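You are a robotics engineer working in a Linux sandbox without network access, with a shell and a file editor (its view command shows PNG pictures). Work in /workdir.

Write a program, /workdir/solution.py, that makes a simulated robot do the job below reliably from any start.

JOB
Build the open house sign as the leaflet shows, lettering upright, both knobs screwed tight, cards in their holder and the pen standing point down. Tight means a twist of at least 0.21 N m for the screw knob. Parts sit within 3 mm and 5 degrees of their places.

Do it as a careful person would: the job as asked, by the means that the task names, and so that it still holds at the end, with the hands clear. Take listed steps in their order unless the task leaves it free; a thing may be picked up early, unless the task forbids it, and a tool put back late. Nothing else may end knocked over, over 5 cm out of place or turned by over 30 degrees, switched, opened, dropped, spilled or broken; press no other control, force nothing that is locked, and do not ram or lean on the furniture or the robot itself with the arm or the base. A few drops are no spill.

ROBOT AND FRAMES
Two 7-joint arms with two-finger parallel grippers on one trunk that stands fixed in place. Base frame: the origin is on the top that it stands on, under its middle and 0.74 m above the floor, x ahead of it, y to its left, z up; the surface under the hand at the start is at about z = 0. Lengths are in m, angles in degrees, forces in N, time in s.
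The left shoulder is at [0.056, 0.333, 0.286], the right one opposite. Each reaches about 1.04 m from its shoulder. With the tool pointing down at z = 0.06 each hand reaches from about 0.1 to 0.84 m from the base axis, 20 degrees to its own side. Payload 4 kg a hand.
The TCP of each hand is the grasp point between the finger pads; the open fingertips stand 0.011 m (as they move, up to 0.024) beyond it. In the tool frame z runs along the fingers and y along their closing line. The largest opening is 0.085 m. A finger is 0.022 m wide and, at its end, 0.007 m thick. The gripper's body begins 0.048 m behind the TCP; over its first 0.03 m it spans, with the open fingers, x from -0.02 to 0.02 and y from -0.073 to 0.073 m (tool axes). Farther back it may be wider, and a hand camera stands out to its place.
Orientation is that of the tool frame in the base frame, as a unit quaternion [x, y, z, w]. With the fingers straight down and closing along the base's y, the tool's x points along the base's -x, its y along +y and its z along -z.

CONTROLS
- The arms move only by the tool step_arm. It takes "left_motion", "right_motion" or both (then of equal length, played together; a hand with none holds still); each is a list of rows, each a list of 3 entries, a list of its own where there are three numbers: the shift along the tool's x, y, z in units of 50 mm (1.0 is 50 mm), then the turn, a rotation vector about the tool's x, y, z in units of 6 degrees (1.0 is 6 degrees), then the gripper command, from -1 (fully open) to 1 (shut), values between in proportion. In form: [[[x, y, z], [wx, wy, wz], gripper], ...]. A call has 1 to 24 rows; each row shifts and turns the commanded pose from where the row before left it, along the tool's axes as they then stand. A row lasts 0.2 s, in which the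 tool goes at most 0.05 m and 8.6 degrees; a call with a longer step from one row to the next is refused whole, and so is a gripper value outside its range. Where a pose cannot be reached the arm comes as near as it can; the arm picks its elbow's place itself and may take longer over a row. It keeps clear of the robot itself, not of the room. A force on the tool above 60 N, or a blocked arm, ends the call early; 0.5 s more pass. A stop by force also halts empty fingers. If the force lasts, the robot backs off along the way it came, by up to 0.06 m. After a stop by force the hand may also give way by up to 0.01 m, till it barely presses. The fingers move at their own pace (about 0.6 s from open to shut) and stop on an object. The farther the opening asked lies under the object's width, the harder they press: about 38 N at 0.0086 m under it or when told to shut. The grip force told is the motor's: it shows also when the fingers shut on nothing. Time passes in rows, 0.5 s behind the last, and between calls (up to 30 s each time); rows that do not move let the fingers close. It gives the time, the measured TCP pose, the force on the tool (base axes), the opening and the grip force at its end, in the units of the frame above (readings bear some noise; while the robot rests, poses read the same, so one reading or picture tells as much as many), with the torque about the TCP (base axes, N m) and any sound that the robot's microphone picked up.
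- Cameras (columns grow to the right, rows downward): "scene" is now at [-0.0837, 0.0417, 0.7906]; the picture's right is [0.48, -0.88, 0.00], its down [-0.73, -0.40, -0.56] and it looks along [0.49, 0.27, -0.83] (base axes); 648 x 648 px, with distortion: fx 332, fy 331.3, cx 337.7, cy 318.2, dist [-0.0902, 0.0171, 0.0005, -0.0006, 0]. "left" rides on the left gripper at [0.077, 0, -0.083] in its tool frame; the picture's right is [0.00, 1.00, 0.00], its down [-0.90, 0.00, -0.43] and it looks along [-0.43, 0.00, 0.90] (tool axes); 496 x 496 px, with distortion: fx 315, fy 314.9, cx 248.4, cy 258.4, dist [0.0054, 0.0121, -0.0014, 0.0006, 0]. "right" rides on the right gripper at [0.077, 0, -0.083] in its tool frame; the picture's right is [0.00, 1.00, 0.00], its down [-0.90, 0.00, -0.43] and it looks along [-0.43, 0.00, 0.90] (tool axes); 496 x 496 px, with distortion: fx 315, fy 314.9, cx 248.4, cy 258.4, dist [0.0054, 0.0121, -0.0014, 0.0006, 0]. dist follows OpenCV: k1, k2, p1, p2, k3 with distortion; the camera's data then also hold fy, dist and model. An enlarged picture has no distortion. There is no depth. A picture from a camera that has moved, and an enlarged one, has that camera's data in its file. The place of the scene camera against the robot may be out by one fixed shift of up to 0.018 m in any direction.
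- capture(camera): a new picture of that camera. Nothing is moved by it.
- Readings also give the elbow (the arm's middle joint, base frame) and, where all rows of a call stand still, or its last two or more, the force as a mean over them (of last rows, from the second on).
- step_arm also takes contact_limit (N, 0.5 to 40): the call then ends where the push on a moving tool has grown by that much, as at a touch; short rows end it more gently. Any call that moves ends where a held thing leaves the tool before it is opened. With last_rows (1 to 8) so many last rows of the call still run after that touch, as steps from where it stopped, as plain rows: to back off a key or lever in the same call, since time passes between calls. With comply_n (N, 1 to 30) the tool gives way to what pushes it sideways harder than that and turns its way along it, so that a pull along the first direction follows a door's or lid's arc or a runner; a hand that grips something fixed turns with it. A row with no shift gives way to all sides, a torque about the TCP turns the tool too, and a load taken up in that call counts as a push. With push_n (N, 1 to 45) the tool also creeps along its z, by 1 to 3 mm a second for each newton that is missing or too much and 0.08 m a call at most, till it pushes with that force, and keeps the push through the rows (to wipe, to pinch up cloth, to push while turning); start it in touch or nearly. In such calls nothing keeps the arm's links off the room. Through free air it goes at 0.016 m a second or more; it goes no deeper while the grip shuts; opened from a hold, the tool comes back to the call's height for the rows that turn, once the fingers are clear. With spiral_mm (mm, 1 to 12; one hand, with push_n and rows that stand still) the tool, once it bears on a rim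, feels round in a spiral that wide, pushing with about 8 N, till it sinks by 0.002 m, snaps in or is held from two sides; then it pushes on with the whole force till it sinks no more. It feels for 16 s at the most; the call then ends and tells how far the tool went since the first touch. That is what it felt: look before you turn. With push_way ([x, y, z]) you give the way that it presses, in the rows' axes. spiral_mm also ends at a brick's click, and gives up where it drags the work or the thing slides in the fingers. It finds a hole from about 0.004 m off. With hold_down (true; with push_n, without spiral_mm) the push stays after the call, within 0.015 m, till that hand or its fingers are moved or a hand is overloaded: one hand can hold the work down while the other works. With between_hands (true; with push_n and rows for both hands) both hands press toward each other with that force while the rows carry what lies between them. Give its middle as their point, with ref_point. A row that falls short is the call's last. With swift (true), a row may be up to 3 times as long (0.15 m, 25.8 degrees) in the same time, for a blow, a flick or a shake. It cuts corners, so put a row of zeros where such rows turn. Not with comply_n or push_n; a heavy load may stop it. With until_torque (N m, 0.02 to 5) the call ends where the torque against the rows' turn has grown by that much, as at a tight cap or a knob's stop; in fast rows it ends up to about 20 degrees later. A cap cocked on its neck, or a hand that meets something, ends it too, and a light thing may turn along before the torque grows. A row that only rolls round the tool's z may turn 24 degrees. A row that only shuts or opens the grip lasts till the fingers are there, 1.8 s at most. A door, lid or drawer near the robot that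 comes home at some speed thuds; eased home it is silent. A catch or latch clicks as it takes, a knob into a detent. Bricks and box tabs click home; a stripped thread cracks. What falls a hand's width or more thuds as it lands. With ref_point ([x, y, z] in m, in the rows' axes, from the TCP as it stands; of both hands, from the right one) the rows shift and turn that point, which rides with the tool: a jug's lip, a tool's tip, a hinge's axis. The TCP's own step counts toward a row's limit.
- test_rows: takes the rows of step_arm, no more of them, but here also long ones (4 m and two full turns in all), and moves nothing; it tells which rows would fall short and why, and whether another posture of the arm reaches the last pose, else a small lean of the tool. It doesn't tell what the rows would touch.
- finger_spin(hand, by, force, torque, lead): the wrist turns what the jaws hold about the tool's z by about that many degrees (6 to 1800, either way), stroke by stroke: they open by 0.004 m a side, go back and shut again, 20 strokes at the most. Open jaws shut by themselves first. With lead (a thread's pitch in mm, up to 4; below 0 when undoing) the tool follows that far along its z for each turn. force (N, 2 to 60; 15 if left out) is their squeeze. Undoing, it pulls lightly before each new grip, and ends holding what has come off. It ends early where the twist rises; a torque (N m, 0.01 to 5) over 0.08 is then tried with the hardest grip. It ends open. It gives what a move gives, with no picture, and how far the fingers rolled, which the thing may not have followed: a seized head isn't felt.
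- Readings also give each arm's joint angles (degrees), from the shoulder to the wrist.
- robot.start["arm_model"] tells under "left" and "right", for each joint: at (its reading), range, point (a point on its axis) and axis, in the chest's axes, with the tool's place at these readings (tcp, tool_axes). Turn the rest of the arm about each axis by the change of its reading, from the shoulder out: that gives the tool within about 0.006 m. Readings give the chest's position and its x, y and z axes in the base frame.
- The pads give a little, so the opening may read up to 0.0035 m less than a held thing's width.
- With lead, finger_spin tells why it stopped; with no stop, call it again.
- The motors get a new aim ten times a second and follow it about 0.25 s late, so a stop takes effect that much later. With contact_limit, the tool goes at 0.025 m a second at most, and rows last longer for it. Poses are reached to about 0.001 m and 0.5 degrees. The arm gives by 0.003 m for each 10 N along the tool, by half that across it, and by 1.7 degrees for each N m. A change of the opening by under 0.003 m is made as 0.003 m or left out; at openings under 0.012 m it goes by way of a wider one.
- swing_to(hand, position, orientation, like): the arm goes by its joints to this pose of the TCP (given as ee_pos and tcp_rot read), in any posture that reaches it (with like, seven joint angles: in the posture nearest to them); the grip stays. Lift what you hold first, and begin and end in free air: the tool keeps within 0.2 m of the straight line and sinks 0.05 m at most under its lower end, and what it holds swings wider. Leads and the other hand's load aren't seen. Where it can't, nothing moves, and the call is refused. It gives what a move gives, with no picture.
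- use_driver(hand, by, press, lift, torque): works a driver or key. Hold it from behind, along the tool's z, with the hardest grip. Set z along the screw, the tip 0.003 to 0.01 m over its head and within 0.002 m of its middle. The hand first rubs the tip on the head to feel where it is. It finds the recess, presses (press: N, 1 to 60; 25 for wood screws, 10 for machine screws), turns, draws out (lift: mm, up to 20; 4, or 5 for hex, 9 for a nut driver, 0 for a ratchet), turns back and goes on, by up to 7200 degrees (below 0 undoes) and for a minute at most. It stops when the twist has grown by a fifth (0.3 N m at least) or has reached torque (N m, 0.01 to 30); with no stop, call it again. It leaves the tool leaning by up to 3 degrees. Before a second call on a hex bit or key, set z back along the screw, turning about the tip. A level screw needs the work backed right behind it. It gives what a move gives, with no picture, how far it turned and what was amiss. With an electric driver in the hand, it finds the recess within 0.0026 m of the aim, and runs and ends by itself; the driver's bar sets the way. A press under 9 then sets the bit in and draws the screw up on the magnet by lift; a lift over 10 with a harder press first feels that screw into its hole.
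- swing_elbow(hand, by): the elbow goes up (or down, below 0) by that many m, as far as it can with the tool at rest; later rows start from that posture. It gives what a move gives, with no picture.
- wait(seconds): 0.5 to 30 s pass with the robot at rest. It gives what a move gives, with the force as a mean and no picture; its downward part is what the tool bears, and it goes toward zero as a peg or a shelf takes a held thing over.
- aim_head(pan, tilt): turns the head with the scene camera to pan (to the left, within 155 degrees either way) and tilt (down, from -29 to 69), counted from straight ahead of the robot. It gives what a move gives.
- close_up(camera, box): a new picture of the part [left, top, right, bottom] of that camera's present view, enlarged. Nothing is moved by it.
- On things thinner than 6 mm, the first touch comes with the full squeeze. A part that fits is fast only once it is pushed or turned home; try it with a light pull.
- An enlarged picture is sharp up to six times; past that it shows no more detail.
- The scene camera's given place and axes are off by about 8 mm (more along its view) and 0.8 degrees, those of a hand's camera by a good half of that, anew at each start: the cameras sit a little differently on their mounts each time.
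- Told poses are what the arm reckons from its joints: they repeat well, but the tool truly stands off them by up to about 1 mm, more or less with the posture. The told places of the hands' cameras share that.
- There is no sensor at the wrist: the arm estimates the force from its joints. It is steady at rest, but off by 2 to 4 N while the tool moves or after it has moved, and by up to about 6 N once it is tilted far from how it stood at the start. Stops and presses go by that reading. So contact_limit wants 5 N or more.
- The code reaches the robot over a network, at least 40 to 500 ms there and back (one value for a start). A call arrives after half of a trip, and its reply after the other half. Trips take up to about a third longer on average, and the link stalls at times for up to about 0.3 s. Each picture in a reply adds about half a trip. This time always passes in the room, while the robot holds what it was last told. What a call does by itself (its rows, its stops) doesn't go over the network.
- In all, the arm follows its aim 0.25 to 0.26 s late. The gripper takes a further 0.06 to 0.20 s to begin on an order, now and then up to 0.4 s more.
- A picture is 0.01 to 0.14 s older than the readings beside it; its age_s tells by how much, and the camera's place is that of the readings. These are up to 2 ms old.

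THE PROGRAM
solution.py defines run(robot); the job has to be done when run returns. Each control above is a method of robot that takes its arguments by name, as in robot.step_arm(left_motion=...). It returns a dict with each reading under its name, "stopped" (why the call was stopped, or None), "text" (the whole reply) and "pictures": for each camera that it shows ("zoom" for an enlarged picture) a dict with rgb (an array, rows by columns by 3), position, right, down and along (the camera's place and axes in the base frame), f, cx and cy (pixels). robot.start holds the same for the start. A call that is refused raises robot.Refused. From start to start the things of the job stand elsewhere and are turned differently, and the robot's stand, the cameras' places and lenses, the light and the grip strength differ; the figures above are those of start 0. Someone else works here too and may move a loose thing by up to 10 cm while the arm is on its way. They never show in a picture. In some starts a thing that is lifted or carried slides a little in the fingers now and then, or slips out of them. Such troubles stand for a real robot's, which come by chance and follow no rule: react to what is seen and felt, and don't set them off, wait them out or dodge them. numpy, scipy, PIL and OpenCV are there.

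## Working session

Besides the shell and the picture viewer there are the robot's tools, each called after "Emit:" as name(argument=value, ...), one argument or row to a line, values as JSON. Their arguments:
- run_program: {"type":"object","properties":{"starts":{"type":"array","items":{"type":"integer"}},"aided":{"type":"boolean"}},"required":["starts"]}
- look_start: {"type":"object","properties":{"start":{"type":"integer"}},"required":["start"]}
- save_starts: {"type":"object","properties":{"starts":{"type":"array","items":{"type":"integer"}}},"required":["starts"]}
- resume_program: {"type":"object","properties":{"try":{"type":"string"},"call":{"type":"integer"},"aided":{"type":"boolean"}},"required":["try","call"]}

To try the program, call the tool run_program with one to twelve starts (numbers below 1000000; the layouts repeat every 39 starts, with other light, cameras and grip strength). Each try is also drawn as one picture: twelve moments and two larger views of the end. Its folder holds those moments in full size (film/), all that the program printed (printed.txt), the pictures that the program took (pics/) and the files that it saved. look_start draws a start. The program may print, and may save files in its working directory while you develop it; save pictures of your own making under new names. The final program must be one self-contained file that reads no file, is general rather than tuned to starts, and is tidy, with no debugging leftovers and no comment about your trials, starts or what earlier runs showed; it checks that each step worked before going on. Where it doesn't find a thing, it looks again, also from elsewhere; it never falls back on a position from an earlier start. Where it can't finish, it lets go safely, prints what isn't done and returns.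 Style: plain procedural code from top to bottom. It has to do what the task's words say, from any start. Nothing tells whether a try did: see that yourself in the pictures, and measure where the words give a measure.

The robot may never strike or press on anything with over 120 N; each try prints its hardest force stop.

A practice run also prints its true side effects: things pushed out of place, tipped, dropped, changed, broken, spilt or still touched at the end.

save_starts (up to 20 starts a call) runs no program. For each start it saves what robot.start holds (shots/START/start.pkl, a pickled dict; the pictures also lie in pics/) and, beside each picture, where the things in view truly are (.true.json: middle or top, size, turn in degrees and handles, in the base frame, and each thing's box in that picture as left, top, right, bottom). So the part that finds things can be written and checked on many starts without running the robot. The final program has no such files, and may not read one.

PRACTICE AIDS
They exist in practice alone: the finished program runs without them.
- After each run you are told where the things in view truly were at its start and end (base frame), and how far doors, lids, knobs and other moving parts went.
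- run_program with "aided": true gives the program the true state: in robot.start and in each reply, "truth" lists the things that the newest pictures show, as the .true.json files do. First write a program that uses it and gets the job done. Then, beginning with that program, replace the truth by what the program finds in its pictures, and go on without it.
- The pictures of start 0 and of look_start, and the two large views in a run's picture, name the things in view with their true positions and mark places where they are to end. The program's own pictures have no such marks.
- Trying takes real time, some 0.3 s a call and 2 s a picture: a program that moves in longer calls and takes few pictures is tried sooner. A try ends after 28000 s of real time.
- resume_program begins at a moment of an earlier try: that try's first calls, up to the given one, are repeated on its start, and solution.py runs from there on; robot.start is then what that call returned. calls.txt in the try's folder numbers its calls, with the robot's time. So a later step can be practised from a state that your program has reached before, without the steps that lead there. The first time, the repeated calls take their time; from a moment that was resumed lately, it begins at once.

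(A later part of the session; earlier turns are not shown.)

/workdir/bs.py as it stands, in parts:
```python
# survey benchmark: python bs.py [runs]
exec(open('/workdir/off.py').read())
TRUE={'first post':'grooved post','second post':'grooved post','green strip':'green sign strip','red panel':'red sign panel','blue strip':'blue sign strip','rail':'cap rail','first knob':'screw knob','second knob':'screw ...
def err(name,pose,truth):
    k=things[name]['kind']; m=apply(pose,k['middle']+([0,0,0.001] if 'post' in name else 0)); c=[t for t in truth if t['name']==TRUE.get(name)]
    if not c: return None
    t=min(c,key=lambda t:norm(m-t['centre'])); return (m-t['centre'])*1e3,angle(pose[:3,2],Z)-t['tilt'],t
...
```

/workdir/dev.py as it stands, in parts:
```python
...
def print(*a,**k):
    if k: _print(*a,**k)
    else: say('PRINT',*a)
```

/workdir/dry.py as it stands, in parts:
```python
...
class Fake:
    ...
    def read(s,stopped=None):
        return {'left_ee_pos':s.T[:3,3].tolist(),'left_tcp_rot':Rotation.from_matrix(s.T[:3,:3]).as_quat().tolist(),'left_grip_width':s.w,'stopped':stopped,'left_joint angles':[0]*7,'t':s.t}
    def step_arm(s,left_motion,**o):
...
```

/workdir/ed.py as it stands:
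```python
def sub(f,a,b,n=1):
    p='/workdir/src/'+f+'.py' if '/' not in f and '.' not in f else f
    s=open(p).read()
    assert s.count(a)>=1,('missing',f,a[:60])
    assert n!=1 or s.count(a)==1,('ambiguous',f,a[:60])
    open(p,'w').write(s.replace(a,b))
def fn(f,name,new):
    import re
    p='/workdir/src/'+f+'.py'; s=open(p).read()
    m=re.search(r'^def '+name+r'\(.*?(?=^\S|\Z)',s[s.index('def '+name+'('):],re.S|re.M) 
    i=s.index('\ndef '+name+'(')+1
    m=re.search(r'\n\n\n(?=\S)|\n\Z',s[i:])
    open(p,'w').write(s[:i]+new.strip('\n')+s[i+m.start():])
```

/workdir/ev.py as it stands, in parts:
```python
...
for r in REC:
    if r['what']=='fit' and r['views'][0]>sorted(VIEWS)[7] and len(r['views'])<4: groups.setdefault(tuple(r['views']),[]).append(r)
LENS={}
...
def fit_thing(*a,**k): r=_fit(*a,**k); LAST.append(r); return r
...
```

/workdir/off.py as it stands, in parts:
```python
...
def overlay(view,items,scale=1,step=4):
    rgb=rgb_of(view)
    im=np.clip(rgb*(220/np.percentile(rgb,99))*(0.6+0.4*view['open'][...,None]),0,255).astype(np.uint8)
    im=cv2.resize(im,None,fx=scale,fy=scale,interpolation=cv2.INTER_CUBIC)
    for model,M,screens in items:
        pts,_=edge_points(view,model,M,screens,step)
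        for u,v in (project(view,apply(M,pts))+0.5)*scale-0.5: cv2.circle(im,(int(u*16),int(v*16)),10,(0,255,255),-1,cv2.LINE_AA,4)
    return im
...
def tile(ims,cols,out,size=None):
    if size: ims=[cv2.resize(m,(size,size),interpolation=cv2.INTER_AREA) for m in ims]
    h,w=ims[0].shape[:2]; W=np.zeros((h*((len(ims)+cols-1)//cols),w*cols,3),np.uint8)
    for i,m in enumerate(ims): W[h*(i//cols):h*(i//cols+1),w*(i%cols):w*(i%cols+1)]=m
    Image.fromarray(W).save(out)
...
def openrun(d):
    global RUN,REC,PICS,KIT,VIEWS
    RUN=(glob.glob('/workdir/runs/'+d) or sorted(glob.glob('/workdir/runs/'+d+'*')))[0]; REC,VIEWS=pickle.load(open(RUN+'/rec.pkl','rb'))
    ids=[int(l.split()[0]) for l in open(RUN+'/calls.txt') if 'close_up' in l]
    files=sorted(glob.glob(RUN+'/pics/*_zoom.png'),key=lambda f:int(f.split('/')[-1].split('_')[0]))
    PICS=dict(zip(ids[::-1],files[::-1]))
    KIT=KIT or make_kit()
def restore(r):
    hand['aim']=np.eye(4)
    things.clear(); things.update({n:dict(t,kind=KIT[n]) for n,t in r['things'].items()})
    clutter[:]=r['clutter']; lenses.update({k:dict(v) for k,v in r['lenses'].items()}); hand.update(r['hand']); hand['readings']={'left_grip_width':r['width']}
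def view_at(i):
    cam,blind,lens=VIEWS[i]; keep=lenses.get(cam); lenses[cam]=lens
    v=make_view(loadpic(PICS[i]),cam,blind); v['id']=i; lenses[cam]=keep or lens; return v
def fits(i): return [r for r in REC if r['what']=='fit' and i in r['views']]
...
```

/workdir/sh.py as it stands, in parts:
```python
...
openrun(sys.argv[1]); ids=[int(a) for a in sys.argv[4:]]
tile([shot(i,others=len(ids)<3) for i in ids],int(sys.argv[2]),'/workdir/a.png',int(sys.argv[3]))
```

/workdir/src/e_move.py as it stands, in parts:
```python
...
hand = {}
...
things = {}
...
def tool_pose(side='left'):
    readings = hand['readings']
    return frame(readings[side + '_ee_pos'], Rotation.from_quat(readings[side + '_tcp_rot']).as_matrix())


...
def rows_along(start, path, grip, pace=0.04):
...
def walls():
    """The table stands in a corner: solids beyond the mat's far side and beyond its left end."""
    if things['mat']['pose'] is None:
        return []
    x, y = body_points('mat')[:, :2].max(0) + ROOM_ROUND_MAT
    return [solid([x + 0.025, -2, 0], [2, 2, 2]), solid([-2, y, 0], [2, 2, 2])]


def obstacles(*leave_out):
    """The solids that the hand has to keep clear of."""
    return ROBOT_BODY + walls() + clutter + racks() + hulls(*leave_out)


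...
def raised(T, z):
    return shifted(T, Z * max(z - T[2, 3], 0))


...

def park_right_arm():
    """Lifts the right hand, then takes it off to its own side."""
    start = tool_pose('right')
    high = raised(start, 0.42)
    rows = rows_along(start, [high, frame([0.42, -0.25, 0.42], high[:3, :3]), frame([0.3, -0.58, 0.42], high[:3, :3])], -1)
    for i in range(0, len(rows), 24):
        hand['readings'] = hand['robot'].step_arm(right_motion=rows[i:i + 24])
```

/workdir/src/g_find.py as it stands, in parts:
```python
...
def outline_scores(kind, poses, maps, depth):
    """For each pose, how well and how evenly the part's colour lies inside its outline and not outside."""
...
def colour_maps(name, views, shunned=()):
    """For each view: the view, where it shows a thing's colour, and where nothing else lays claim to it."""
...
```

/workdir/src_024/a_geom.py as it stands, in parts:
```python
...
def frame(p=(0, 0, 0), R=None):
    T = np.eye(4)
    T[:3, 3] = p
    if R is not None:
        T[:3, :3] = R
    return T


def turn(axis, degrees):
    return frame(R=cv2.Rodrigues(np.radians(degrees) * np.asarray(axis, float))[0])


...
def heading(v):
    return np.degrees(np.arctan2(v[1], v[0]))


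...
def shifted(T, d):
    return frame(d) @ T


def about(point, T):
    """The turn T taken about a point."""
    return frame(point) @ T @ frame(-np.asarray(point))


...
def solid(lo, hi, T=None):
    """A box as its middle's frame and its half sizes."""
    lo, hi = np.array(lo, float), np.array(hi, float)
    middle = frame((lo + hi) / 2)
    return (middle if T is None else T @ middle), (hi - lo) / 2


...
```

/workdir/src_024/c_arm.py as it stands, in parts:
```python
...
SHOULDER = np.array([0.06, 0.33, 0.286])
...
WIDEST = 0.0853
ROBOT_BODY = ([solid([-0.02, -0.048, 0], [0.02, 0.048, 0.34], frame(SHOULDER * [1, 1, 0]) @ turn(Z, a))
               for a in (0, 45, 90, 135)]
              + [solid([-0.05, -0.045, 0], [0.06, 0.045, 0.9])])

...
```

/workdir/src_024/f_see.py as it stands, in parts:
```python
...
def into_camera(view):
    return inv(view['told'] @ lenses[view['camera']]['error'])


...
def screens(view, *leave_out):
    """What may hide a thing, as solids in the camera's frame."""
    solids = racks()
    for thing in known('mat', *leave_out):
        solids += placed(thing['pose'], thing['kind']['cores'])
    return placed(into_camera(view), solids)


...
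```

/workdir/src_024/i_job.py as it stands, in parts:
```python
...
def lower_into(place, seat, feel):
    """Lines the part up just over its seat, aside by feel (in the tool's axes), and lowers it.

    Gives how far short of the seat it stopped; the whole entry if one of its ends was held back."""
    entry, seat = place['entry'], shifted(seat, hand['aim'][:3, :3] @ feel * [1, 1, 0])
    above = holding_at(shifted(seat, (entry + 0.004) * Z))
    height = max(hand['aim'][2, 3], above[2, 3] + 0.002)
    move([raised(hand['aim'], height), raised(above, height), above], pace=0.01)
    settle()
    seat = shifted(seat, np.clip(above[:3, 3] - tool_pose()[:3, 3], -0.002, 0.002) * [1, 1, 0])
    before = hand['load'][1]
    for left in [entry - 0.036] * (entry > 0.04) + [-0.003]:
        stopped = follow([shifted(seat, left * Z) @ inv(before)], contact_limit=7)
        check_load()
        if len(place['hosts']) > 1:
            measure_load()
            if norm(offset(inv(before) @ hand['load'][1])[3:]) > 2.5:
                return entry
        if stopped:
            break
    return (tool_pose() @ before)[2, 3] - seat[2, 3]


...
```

View /workdir/runs/025_start40/pics/527_scene.png

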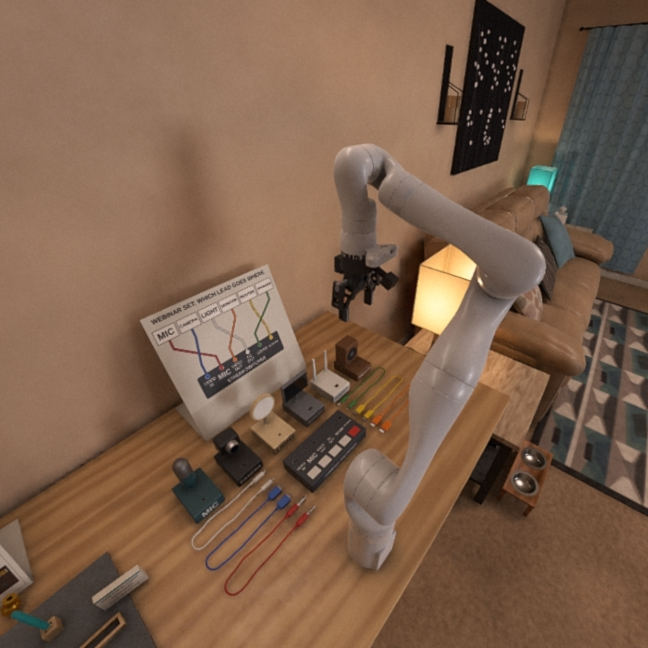

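```bash
cd /workdir && python - <<'E'
exec(open('/workdir/ed.py').read())
fn('e_move','park_right_arm','''
def park_right_arm():
    """Lifts the right hand, then swings it off to its own side."""
    start, shoulder = tool_pose('right'), SHOULDER * [1, -1, 1]
    swings = np.linspace(0, -25 - heading(start[:3, 3] - shoulder), 9)
    rows = rows_along(start, [about(shoulder, turn(Z, swing)) @ raised(start, 0.42) for swing in swings], -1)
    for i in range(0, len(rows), 24):
        hand['readings'] = hand['robot'].step_arm(right_motion=rows[i:i + 24])
''')
sub('c_arm',"""ROBOT_BODY = ([solid([-0.02, -0.048, 0], [0.02, 0.048, 0.34], frame(SHOULDER * [1, 1, 0]) @ turn(Z, a))
               for a in (0, 45, 90, 135)]
              + [solid([-0.05, -0.045, 0], [0.06, 0.045, 0.9])])""","""# the left arm's foot with the room that the robot keeps round it, and the head's mast
ROBOT_BODY = [solid([-0.0152, -0.0568, 0], [0.0152, 0.0568, 0.34], frame([0.0615, 0.332, 0]) @ turn(Z, a))
              for a in range(0, 180, 30)] + [solid([-0.05, -0.045, 0], [0.06, 0.045, 0.9])]
RIGHT_ARM = [solid([0, -0.6, 0], [0.22, -0.27, 0.8]), solid([0, -0.6, 0.38], [0.6, -0.42, 0.8])]""")
sub('e_move',"return ROBOT_BODY + walls()","return ROBOT_BODY + RIGHT_ARM + walls()")
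sub('i_job',"for left in [entry - 0.036] * (entry > 0.04) + [-0.003]:","for left in [entry - 0.036, -0.003] if entry > 0.04 else [-0.003]:")
E
./lg 024_start54 205 245; echo; ./lg 024_start59 268 300; echo; ./lg 024_start67 225 330; cat tr.py
```

```text
212 341.2 fit green strip pic 208 n 3 sh 0.86 p 0.78 (0.3251 0.6957 0.0230 y90.0 t0.0) err[0.1 0.7 0. ] T[y-90 t0] 
212 341.2 plan green strip cost 5.9 tool (0.325 0.690 0.050 lean 9 cam 90) grasp [ 0. -6. 42.] to [0.33, 0.44, 0.034] t0 0.1s
215 345.3 fit green strip pic 215 n 1 sh 0.87 p 0.93 (0.3244 0.6953 0.0230 y90.1 t0.0) err[-0.6 0.3 0. ] T[y-90 t0] 
215 345.3 plan green strip cost 1.8 tool (0.324 0.689 0.050 lean 9 cam 90) grasp [ 0. -6. 42.] to [0.33, 0.44, 0.034] t0 0.0s
219 350.4 grip 0.000 -> 0.0061 26.9
220 350.4 stop: step_arm stopped in row 3 (left hand): the held thing left the tool F [0.7, -1.0, -0.2] w 0.0
221 353.0 TROUBLE in move : the arm was stopped: stopped in row 3 (left hand): the held thing left the tool; the commanded pose is now the measured one
223 354.9 PRINT the arm was stopped: stopped in row 3 (left hand): the held thing left the tool; the commanded pose is now the measured one; trying again
231 362.8 fit green strip pic 227 n 3 sh 0.52 p 0.88 (0.3452 0.6871 0.0110 y-179.7 t90.0) err[-0.8 0.1 -5. ] T[y-90 t114] 
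231 362.8 NOT IN PLACE green strip [ 28.8 247.4 -24.2 97.4 0.1 -151.3]
231 362.8 TROUBLE in plan_move : there is no way to grip the green strip
232 365.9 PRINT there is no way to grip the green strip; trying again
240 372.6 fit green strip pic 236 n 3 sh 0.63 p 0.88 (0.3451 0.6876 0.0110 y-180.0 t90.0) err[-0.9 0.6 -5. ] T[y-90 t114] 
240 372.6 NOT IN PLACE green strip [ 29.1 247.3 -26.1 97.4 0. -151. ]
240 372.6 TROUBLE in plan_move : there is no way to grip the green strip
241 375.4 PRINT Stopped: there is no way to grip the green strip. Not in place: green strip, red panel, blue strip, rail, first knob, second knob, holder, cards, pen.
242 382.0 END cpu 57 pics 63

270 430.5 stop: step_arm contact F [-0.5, 0.5, 0.2] w 0.006
274 434.2 fit red panel pic 273 n 1 sh 0.50 p 0.60 (0.3299 0.4401 0.2401 y89.8 t3.8) err[ -0.1 -25.9 -1.9] T[y-90 t4] 
274 434.2 load moved [-2.3 0. -0.1 0. 4.2 -0. ] host shift [0. 0. 0. 0. 0. 0.] w 0.006
274 434.2 lowered short 137.0 feel [0. 0. 0.] off [0.36 3.68] (0.330 0.430 0.275 lean 1 cam 90) F [0.6, 1.6, 0.0]
278 439.9 fit red panel pic 277 n 1 sh 0.34 p 0.55 (0.3296 0.4402 0.2535 y89.6 t3.4) err[ 0.6 -25.8 -7.5] T[y-90 t4] amiss 0.27
278 439.9 load moved [ 0.4 0. 0.2 -0.2 -0.3 0. ] host shift [ 0. -0.1 0. -0. -0. -0. ] w 0.006
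284 449.5 fit red panel pic 283 n 1 sh 0.45 p 0.67 (0.3297 0.4353 0.2115 y89.5 t16.6) err[ 0.7 -33.7 -11.5] T[y-90 t17] 
284 449.5 load moved [-15. 0. 3.8 0. 15.6 0. ] host shift [0. 0. 0. 0. 0. 0.] w 0.006
284 449.5 lowered short 137.0 feel [0. 0. 0.] off [-0.23 8.06] (0.329 0.432 0.247 lean 3 cam 90) F [-0.6, -0.4, 5.3]
288 455.5 fit red panel pic 287 n 1 sh 0.46 p 0.65 (0.3290 0.4411 0.2604 y89.6 t15.7) err[ 0. -26.9 -8.6] T[y-90 t16] amiss 0.26
288 455.5 load moved [-0.5 0. -0.1 -0. -0.1 -0. ] host shift [ 0.1 -0.3 0. -0. -0. -0. ] w 0.006
288 455.5 TROUBLE in put : the red panel has slid too far in the fingers
290 461.4 PRINT the red panel has slid too far in the fingers; trying again
296 467.8 fit red panel pic 295 n 1 sh 0.42 p 0.60 (0.3902 0.6749 0.0904 y89.8 t3.1) err[ 0.2 -22.1 -4.6] T[y-90 t1] 
296 467.8 load moved [12.6 -0.3 -1.2 0.5 3.2 -0. ] host shift [0. 0. 0. 0. 0. 0.] w 0.006
Traceback (most recent call last):
 File "solution.py", line 1979, in run
 else: pickle.dump(robot.start['pictures'],open('first.pkl','wb')); _run(Spy(robot))
 ~~~~^^^^^^^^^^^^
 File "solution.py", line 1888, in run
 build()
 ~~~~~^^
 File "solution.py", line 1873, in build
 bring(name, goals_for, in_place)
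 ~~~~~^^^^^^^^^^^^^^^^^^^^^^^^^^^
 File "solution.py", line 1930, in g
 try: r=f(*a,**k)
 ~^^^^^^^^
 File "solution.py", line 1797, in bring
 set_down(name)
 ~~~~~~~~^^^^^^
 File "solution.py", line 1700, in set_down
 put(name, place)
 ~~~^^^^^^^^^^^^^
 File "solution.py", line 1930, in g
 try: r=f(*a,**k)
 ~^^^^^^^^
 File "solution.py", line 1671, in put
 if lower_into(place, correction @ seat, feel) < np.clip(0.3 * entry, 0.003, 0.006) or not entry:
 ~~~~~~~~~~^^^^^^^^^^^^^^^^^^^^^^^^^^^^^^^^
 File "solution.py", line 1930, in g
 try: r=f(*a,**k)
 ~^^^^^^^^
 File "solution.py", line 1630, in lower_into
 for left in [entry - 0.036] * (entry > 0.04) + [-0.003]:
 ~~~~~~~~~~~~~~~~^~~~~~~~~~~~~~~~
TypeError: can't multiply sequence by non-int of type 'numpy.bool'
298 473.3 END cpu 75 pics 81

225 443.8 fit green strip pic 221 n 3 sh 0.70 p 0.80 (0.2746 0.5952 0.0230 y90.1 t0.0) err[-0.4 0.2 0. ] T[y-90 t0] 
225 443.8 plan green strip cost 8.2 tool (0.275 0.601 0.050 lean 9 cam -90) grasp [ 0. 6. 42.] to [0.28, 0.341, 0.034] t0 0.1s
229 454.4 fit green strip pic 229 n 1 sh 0.58 p 0.95 (0.2747 0.5957 0.0230 y90.1 t0.0) err[-0.3 0.7 0. ] T[y-90 t0] 
229 454.4 plan green strip cost 3.6 tool (0.275 0.602 0.050 lean 9 cam -90) grasp [ 0. 6. 42.] to [0.28, 0.341, 0.034] t0 0.0s
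233 461.1 grip 0.000 -> 0.0060 30.8
234 461.1 stop: step_arm stopped in row 3 (left hand): the held thing left the tool F [0.5, 1.3, -1.7] w 0.0
235 464.1 TROUBLE in move : the arm was stopped: stopped in row 3 (left hand): the held thing left the tool; the commanded pose is now the measured one
236 465.5 PRINT the arm was stopped: stopped in row 3 (left hand): the held thing left the tool; the commanded pose is now the measured one; trying again
245 480.5 fit green strip pic 241 n 3 sh 0.49 p 0.76 (0.2751 0.5976 0.0230 y89.6 t0.0) err[ 0.1 -0.4 -5. ] T[y-90 t3] 
245 480.5 NOT IN PLACE green strip [ -4.1 258.9 -20. 3.1 -0.5 0.3]
245 480.5 plan green strip cost 6.6 tool (0.275 0.603 0.056 lean 6 cam -90) grasp [ 0. 6. 42.] to [0.28, 0.341, 0.034] t0 0.1s
250 495.0 fit green strip pic 250 n 1 sh 0.58 p 0.90 (0.2750 0.5986 0.0290 y90.4 t3.1) err[-0. 0.6 1. ] T[y-90 t3] 
250 495.0 plan green strip cost 1.8 tool (0.275 0.603 0.056 lean 6 cam -90) grasp [ 0. 6. 42.] to [0.28, 0.341, 0.034] t0 0.1s
254 501.9 grip 0.000 -> 0.0060 30.6
261 510.7 fit green strip pic 260 n 1 sh 0.66 p 0.88 (0.2792 0.3408 0.2299 y89.9 t0.1) err[-0.8 0.8 -0.1] T[y-90 t0] amiss 0.24
261 510.7 load moved [ 0.4 -0. 0.1 -0. -0.1 0. ] host shift [-0. 0.2 0.1 0. -0. -0.1] w 0.006
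267 522.3 fit green strip pic 266 n 1 sh 0.69 p 0.81 (0.2790 0.3410 0.1796 y90.1 t0.1) err[ 0. 1. -0.4] T[y-90 t0] 
267 522.3 load moved [ 0.1 0. 0.3 -0.1 -0. -0. ] host shift [0. 0. 0. 0. 0. 0.] w 0.006
268 522.3 stop: step_arm stopped in row 2 (left hand): the held thing left the tool F [-0.6, 0.6, 0.8] w 0.0
269 530.9 TROUBLE in lower_into : the green strip has slipped out of the fingers
271 537.7 PRINT the green strip has slipped out of the fingers; trying again
280 553.2 fit green strip pic 276 n 3 sh 0.82 p 0.84 (0.2795 0.3449 0.0490 y-90.1 t0.0) err[-0.5 3.9 0. ] T[y-90 t0] 
280 553.2 NOT IN PLACE green strip [ -0.1 4.3 0. -0. -0. 179.9]
280 553.2 TROUBLE in plan_move : there is no way to grip the green strip
281 557.7 PRINT there is no way to grip the green strip; trying again
289 568.0 fit green strip pic 285 n 3 sh 0.84 p 0.84 (0.2794 0.3449 0.0490 y-90.1 t0.0) err[-0.6 3.9 0. ] T[y-90 t0] 
289 568.0 in place green strip [-0.1 0. 0. 0.1 -0.1 -0.1]
289 568.0 === bring red panel
298 584.5 fit red panel pic 293 n 3 sh 0.66 p 0.79 (0.3400 0.5995 0.0510 y90.1 t0.0) err[-0. 4.5 0. ] T[y-90 t0] 
298 584.5 plan red panel cost 0.0 tool (0.340 0.600 0.100 lean 3 cam 90) grasp [ 0. 0. 92.] to [0.28, 0.341, 0.064] t0 0.1s
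301 590.1 fit red panel pic 301 n 1 sh 0.54 p 0.91 (0.3397 0.5996 0.0510 y90.1 t0.0) err[-0.3 4.6 0. ] T[y-90 t0] 
301 590.1 plan red panel cost -4.0 tool (0.340 0.600 0.100 lean 3 cam 90) grasp [ 0. 0. 92.] to [0.28, 0.341, 0.064] t0 0.1s
305 597.1 grip 0.000 -> 0.0060 30.5
312 605.7 fit red panel pic 311 n 1 sh 0.68 p 0.80 (0.2793 0.3362 0.2582 y90.0 t0.1) err[-0.7 0.2 0.2] T[y-90 t0] amiss 0.22
312 605.7 load moved [-4.8 -0.1 -0.5 0.1 -0.1 -0. ] host shift [-0.1 -0. 0.1 0. -0. 0. ] w 0.006
318 617.5 fit red panel pic 317 n 1 sh 0.69 p 0.79 (0.2795 0.3409 0.2071 y90.0 t0.2) err[-0.5 0.9 0.1] T[y-90 t0] 
318 617.5 load moved [ 0. 0. 0.4 0.1 -0. 0. ] host shift [0. 0. 0. 0. 0. 0.] w 0.006
319 617.5 stop: step_arm contact F [-0.9, 0.4, 1.0] w 0.006
323 630.0 fit red panel pic 322 n 1 sh 0.79 p 0.78 (0.2796 0.3402 0.1075 y90.0 t0.2) err[-0.4 0.2 0.5] T[y-90 t0] 
323 630.0 load moved [ 0. 0. -0.5 0. -0.1 -0.1] host shift [0. 0. 0. 0. 0. 0.] w 0.006
323 630.0 lowered short 0.7 feel [0. 0. 0.] off [-0.01 -0.8 ] (0.280 0.345 0.156 lean 3 cam 90) F [-1.0, 0.6, 0.7]
324 633.0 grip 0.015 -> 0.0148 0.0
328 637.3 fit red panel pic 327 n 3 sh 0.73 p 0.88 (0.2795 0.3461 0.1071 y89.9 t1.0) err[-0.5 6.1 0.1] T[y-90 t0] 
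328 637.3 in place red panel [ 0.7 -0.1 0. -0.2 -0.5 -0.1]
328 637.3 === bring blue strip
# truth of named things over a run: python tr.py RUN from to name...
import sys,pickle,glob
d=glob.glob('/workdir/runs/'+sys.argv[1]+'*')[0]; R,V=pickle.load(open(d+'/rec.pkl','rb')); last=None
for r in R:
    if int(sys.argv[2])<=r['call']<=int(sys.argv[3]):
        s=' | '.join('%s %s y%g t%g'%(t['name'].split()[-1],' '.join('%.0f'%(c*1e3) for c in t['centre']),t['yaw'],t['tilt']) for t in r['truth'] if any(n in t['name'] for n in sys.argv[4:]))
        if s!=last: print(r['call'],s); last=s
```

```bash
cd /workdir && ./lg 024_start59 243 269; cat > sj.py <<'E'
# all views of the fits made at some calls: python sj.py RUN size id...
exec(open('/workdir/off.py').read())
openrun(sys.argv[1]); ims=[]
for i in map(int,sys.argv[3:]):
    r=fits(i)[-1]
    for k in r['views']:
        restore(r); v=view_at(k); things[r['name']]['pose']=r['result']['pose']
        im=overlay(v,[(things[n]['kind'],into_camera(v)@things[n]['pose'],screens(v,n)) for n in [r['name'],*r['hosts']]],1,6)
        cv2.putText(im,'%d %.2f'%(k,r['result']['share']),(5,30),0,1,(255,255,0),2); ims.append(im)
tile(ims,min(len(ims),3 if len(ims) in(5,6,9) else 4),'/workdir/a.png',int(sys.argv[2]))
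E
python sj.py 024_start59 560 $(./lg 024_start59 243 269 | grep 'fit red' | awk '{print $7}' | head -3)
```

```text
245 394.8 fit green strip pic 244 n 3 sh 0.84 p 0.89 (0.3294 0.4400 0.0490 y90.1 t0.0) err[ 0.4 -1. 0. ] T[y-90 t0] 
245 394.8 in place green strip [-0.5 0.5 0. -0. -0. 0.3]
245 394.8 === bring red panel
253 405.3 fit red panel pic 249 n 3 sh 0.54 p 0.67 (0.3903 0.6602 0.0510 y89.9 t0.0) err[ 0.3 -34.8 -0. ] T[y-90 t0] 
253 405.3 plan red panel cost 1.1 tool (0.390 0.660 0.088 lean 0 cam 90) grasp [ 0. 0. 80.] to [0.33, 0.44, 0.064] t0 0.2s
256 411.8 fit red panel pic 256 n 1 sh 0.62 p 0.80 (0.3905 0.6602 0.0510 y89.9 t0.0) err[ 0.5 -34.8 -0. ] T[y-90 t0] 
256 411.8 plan red panel cost -3.4 tool (0.390 0.660 0.088 lean 0 cam 90) grasp [ 0. 0. 80.] to [0.33, 0.44, 0.064] t0 0.1s
260 417.3 grip 0.000 -> 0.0060 27.8
267 424.4 fit red panel pic 266 n 1 sh 0.48 p 0.57 (0.3303 0.4504 0.2581 y89.8 t0.1) err[ 0.3 -24.6 0.1] T[y-90 t0] amiss 0.17
267 424.4 load moved [ 9.9 0.1 -0.8 -0.3 0.2 -0.1] host shift [ 0.1 -0.3 -0. -0. 0. -0. ] w 0.006
Traceback (most recent call last):
 File "solution.py", line 1979, in run
 else: pickle.dump(robot.start['pictures'],open('first.pkl','wb')); _run(Spy(robot))
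 ~~~~^^^^^^^^^^^^
 File "solution.py", line 1888, in run
 build()
 ~~~~~^^
 File "solution.py", line 1873, in build
 bring(name, goals_for, in_place)
 ~~~~~^^^^^^^^^^^^^^^^^^^^^^^^^^^
 File "solution.py", line 1930, in g
 try: r=f(*a,**k)
 ~^^^^^^^^
 File "solution.py", line 1797, in bring
 set_down(name)
 ~~~~~~~~^^^^^^
 File "solution.py", line 1700, in set_down
 put(name, place)
 ~~~^^^^^^^^^^^^^
 File "solution.py", line 1930, in g
 try: r=f(*a,**k)
 ~^^^^^^^^
 File "solution.py", line 1671, in put
 if lower_into(place, correction @ seat, feel) < np.clip(0.3 * entry, 0.003, 0.006) or not entry:
 ~~~~~~~~~~^^^^^^^^^^^^^^^^^^^^^^^^^^^^^^^^
 File "solution.py", line 1930, in g
 try: r=f(*a,**k)
 ~^^^^^^^^
 File "solution.py", line 1630, in lower_into
 for left in [entry - 0.036] * (entry > 0.04) + [-0.003]:
 ~~~~~~~~~~~~~~~~^~~~~~~~~~~~~~~~
TypeError: can't multiply sequence by non-int of type 'numpy.bool'
```

View /workdir/a.png

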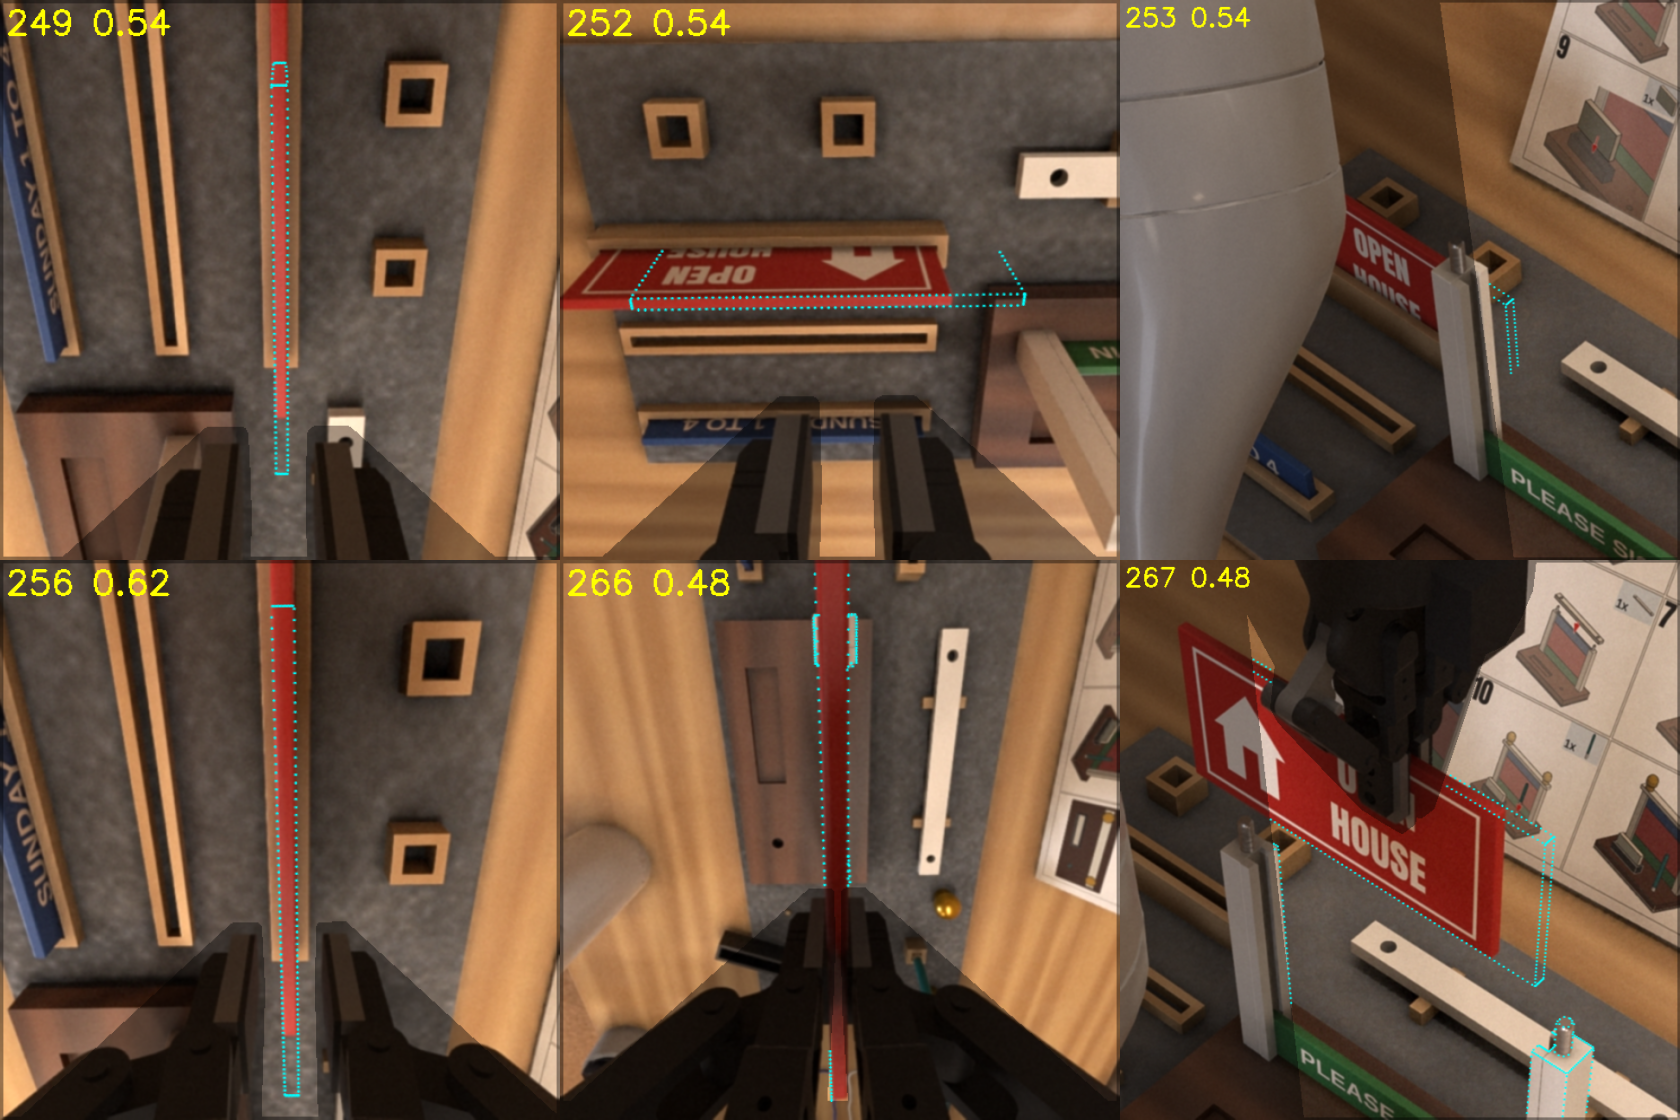

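```bash
cd /workdir && sed -i "s/sorted(VIEWS)\[7\]/sorted(VIEWS)[7 if old else 9]/" ev.py && python ev.py 024_start59 red 249 | cut -c1-200; cat > t1.py <<'E'
__name__='x'; exec(open('/workdir/bs.py').read())
openrun(sys.argv[1]); r=fits(int(sys.argv[2]))[-1]; restore(r); name=r['name']; views=[view_at(i) for i in r['views']]
P=r['result']['pose']; e=err(name,P,r['truth']); P0=shifted(P,-e[0]*1e-3); maps=colour_maps(name,views); k=things[name]['kind']
ds=np.array([-35,-25,-12,-8,-6,-4,-2,0,2,4,6,8,12,25,35])
poses=np.array([shifted(P0,d*1e-3*Y) for d in ds])
print('d   ',ds)
for dep in (0.002,0.004): print('outl',outline_scores(k,poses,maps,dep).round(2))
F=[fit_thing(name,p,views,[1e-4,1e-4,0,0,0,.1],0.001) for p in poses]
for key in ('share','paint','score'): print(key,np.round([f[key] for f in F],2))
print('err',e[0])
E
python t1.py 024_start59 249; python t1.py 024_start59 266; python t1.py 024_start67 293;  python t1.py 024_start67 327; python t1.py 024_start67 276
```

```text
024_59 INSP 249 red panel   ok  sh 0.54 p 0.67 n 418 e0  42.0 err [  0.3 -34.8  -0. ] tilt   0.0 yaw   -0.1  BAD 0.7s
{'name': 'red sign panel', 'centre': [0.39, 0.695, 0.051], 'size': [0.186, 0.006, 0.086], 'yaw': -90.0, 'tilt': 0, 'foot_top_z': [0.008, 0.094]}
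    (0.3903 0.6602 0.0510 yaw 89.9 tilt 0.0) sh 0.54 p 0.67 sc 0.72
    (0.3903 0.6602 0.0510 yaw 89.9 tilt 0.0) sh 0.54 p 0.67 sc 0.72
    (0.3903 0.6539 0.0510 yaw 89.9 tilt 0.0) sh 0.53 p 0.64 sc 0.70
    (0.3903 0.6539 0.0510 yaw 89.9 tilt 0.0) sh 0.53 p 0.64 sc 0.70
    (0.3903 0.6539 0.0510 yaw 89.9 tilt 0.0) sh 0.53 p 0.64 sc 0.70
    (0.3903 0.6539 0.0510 yaw 89.9 tilt 0.0) sh 0.53 p 0.64 sc 0.70
    (0.3903 0.6490 0.0510 yaw 89.9 tilt 0.0) sh 0.50 p 0.61 sc 0.67
    (0.3903 0.6490 0.0510 yaw 89.9 tilt 0.0) sh 0.50 p 0.61 sc 0.67
d    [-35 -25 -12  -8  -6  -4  -2   0   2   4   6   8  12  25  35]
outl [0.32 0.43 0.45 0.35 0.4  0.53 0.58 0.51 0.48 0.44 0.38 0.48 0.46 0.44 0.47]
outl [0.34 0.46 0.46 0.44 0.5  0.59 0.63 0.6  0.53 0.45 0.47 0.47 0.5  0.42 0.44]
share [0.49 0.52 0.64 0.65 0.65 0.66 0.69 0.75 0.67 0.68 0.68 0.67 0.67 0.67 0.65]
paint [0.66 0.77 0.91 0.91 0.9  0.89 0.9  0.92 0.92 0.92 0.9  0.89 0.92 0.84 0.78]
score [0.67 0.73 0.88 0.89 0.89 0.89 0.93 0.99 0.91 0.92 0.91 0.91 0.92 0.89 0.85]
err [  0.35 -34.8   -0.  ]
d    [-35 -25 -12  -8  -6  -4  -2   0   2   4   6   8  12  25  35]
outl [0.24 0.33 0.18 0.23 0.25 0.27 0.37 0.43 0.43 0.25 0.23 0.2  0.03 0.22 0.18]
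outl [0.01 0.09 0.03 0.01 0.05 0.16 0.18 0.15 0.16 0.2  0.11 0.08 0.05 0.06 0.11]
share [0.4  0.46 0.44 0.44 0.43 0.44 0.43 0.67 0.65 0.44 0.53 0.42 0.49 0.37 0.35]
paint [0.4  0.6  0.58 0.61 0.61 0.63 0.79 0.95 0.98 0.95 0.95 0.97 0.75 0.89 0.89]
score [0.51 0.62 0.6  0.6  0.59 0.61 0.65 0.92 0.91 0.7  0.79 0.69 0.69 0.62 0.6 ]
err [  0.303 -24.615   0.095]
d    [-35 -25 -12  -8  -6  -4  -2   0   2   4   6   8  12  25  35]
outl [0.33 0.39 0.44 0.52 0.45 0.46 0.5  0.5  0.53 0.48 0.43 0.32 0.43 0.33 0.35]
outl [0.34 0.44 0.46 0.49 0.51 0.48 0.5  0.55 0.57 0.55 0.44 0.41 0.38 0.3  0.34]
share [0.47 0.53 0.64 0.65 0.65 0.66 0.66 0.77 0.68 0.67 0.65 0.65 0.63 0.55 0.49]
paint [0.64 0.74 0.9  0.91 0.9  0.89 0.92 0.89 0.81 0.8  0.74 0.69 0.73 0.71 0.6 ]
score [0.65 0.73 0.88 0.9  0.89 0.9  0.91 1.   0.88 0.88 0.84 0.83 0.83 0.74 0.65]
err [-0.006  4.526  0.   ]
d    [-35 -25 -12  -8  -6  -4  -2   0   2   4   6   8  12  25  35]
outl [0.21 0.14 0.21 0.28 0.27 0.27 0.27 0.27 0.27 0.27 0.27 0.27 0.21 0.21 0.21]
outl [0.   0.01 0.02 0.02 0.02 0.02 0.02 0.02 0.02 0.02 0.02 0.02 0.02 0.03 0.02]
share [0.46 0.48 0.61 0.61 0.59 0.65 0.65 0.65 0.65 0.65 0.66 0.67 0.6  0.53 0.5 ]
paint [0.74 0.71 0.91 0.9  0.86 0.86 0.86 0.86 0.89 0.88 0.91 0.9  0.74 0.83 0.86]
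score [0.67 0.68 0.86 0.86 0.83 0.88 0.88 0.88 0.89 0.89 0.91 0.91 0.8  0.76 0.75]
err [-0.453  6.116  0.097]
d    [-35 -25 -12  -8  -6  -4  -2   0   2   4   6   8  12  25  35]
outl [0.52 0.61 0.81 0.89 0.89 0.89 0.89 0.9  0.89 0.89 0.9  0.9  0.82 0.61 0.59]
outl [0.47 0.46 0.61 0.64 0.64 0.64 0.58 0.62 0.65 0.63 0.62 0.65 0.72 0.47 0.48]
share [0.53 0.56 0.64 0.65 0.65 0.68 0.68 0.68 0.68 0.68 0.65 0.67 0.65 0.57 0.54]
paint [0.64 0.74 0.88 0.88 0.79 0.84 0.84 0.81 0.8  0.85 0.86 0.85 0.86 0.85 0.75]
score [0.71 0.77 0.88 0.9  0.87 0.91 0.92 0.9  0.9  0.92 0.89 0.91 0.89 0.81 0.75]
err [-0.547  3.909  0.   ]
```

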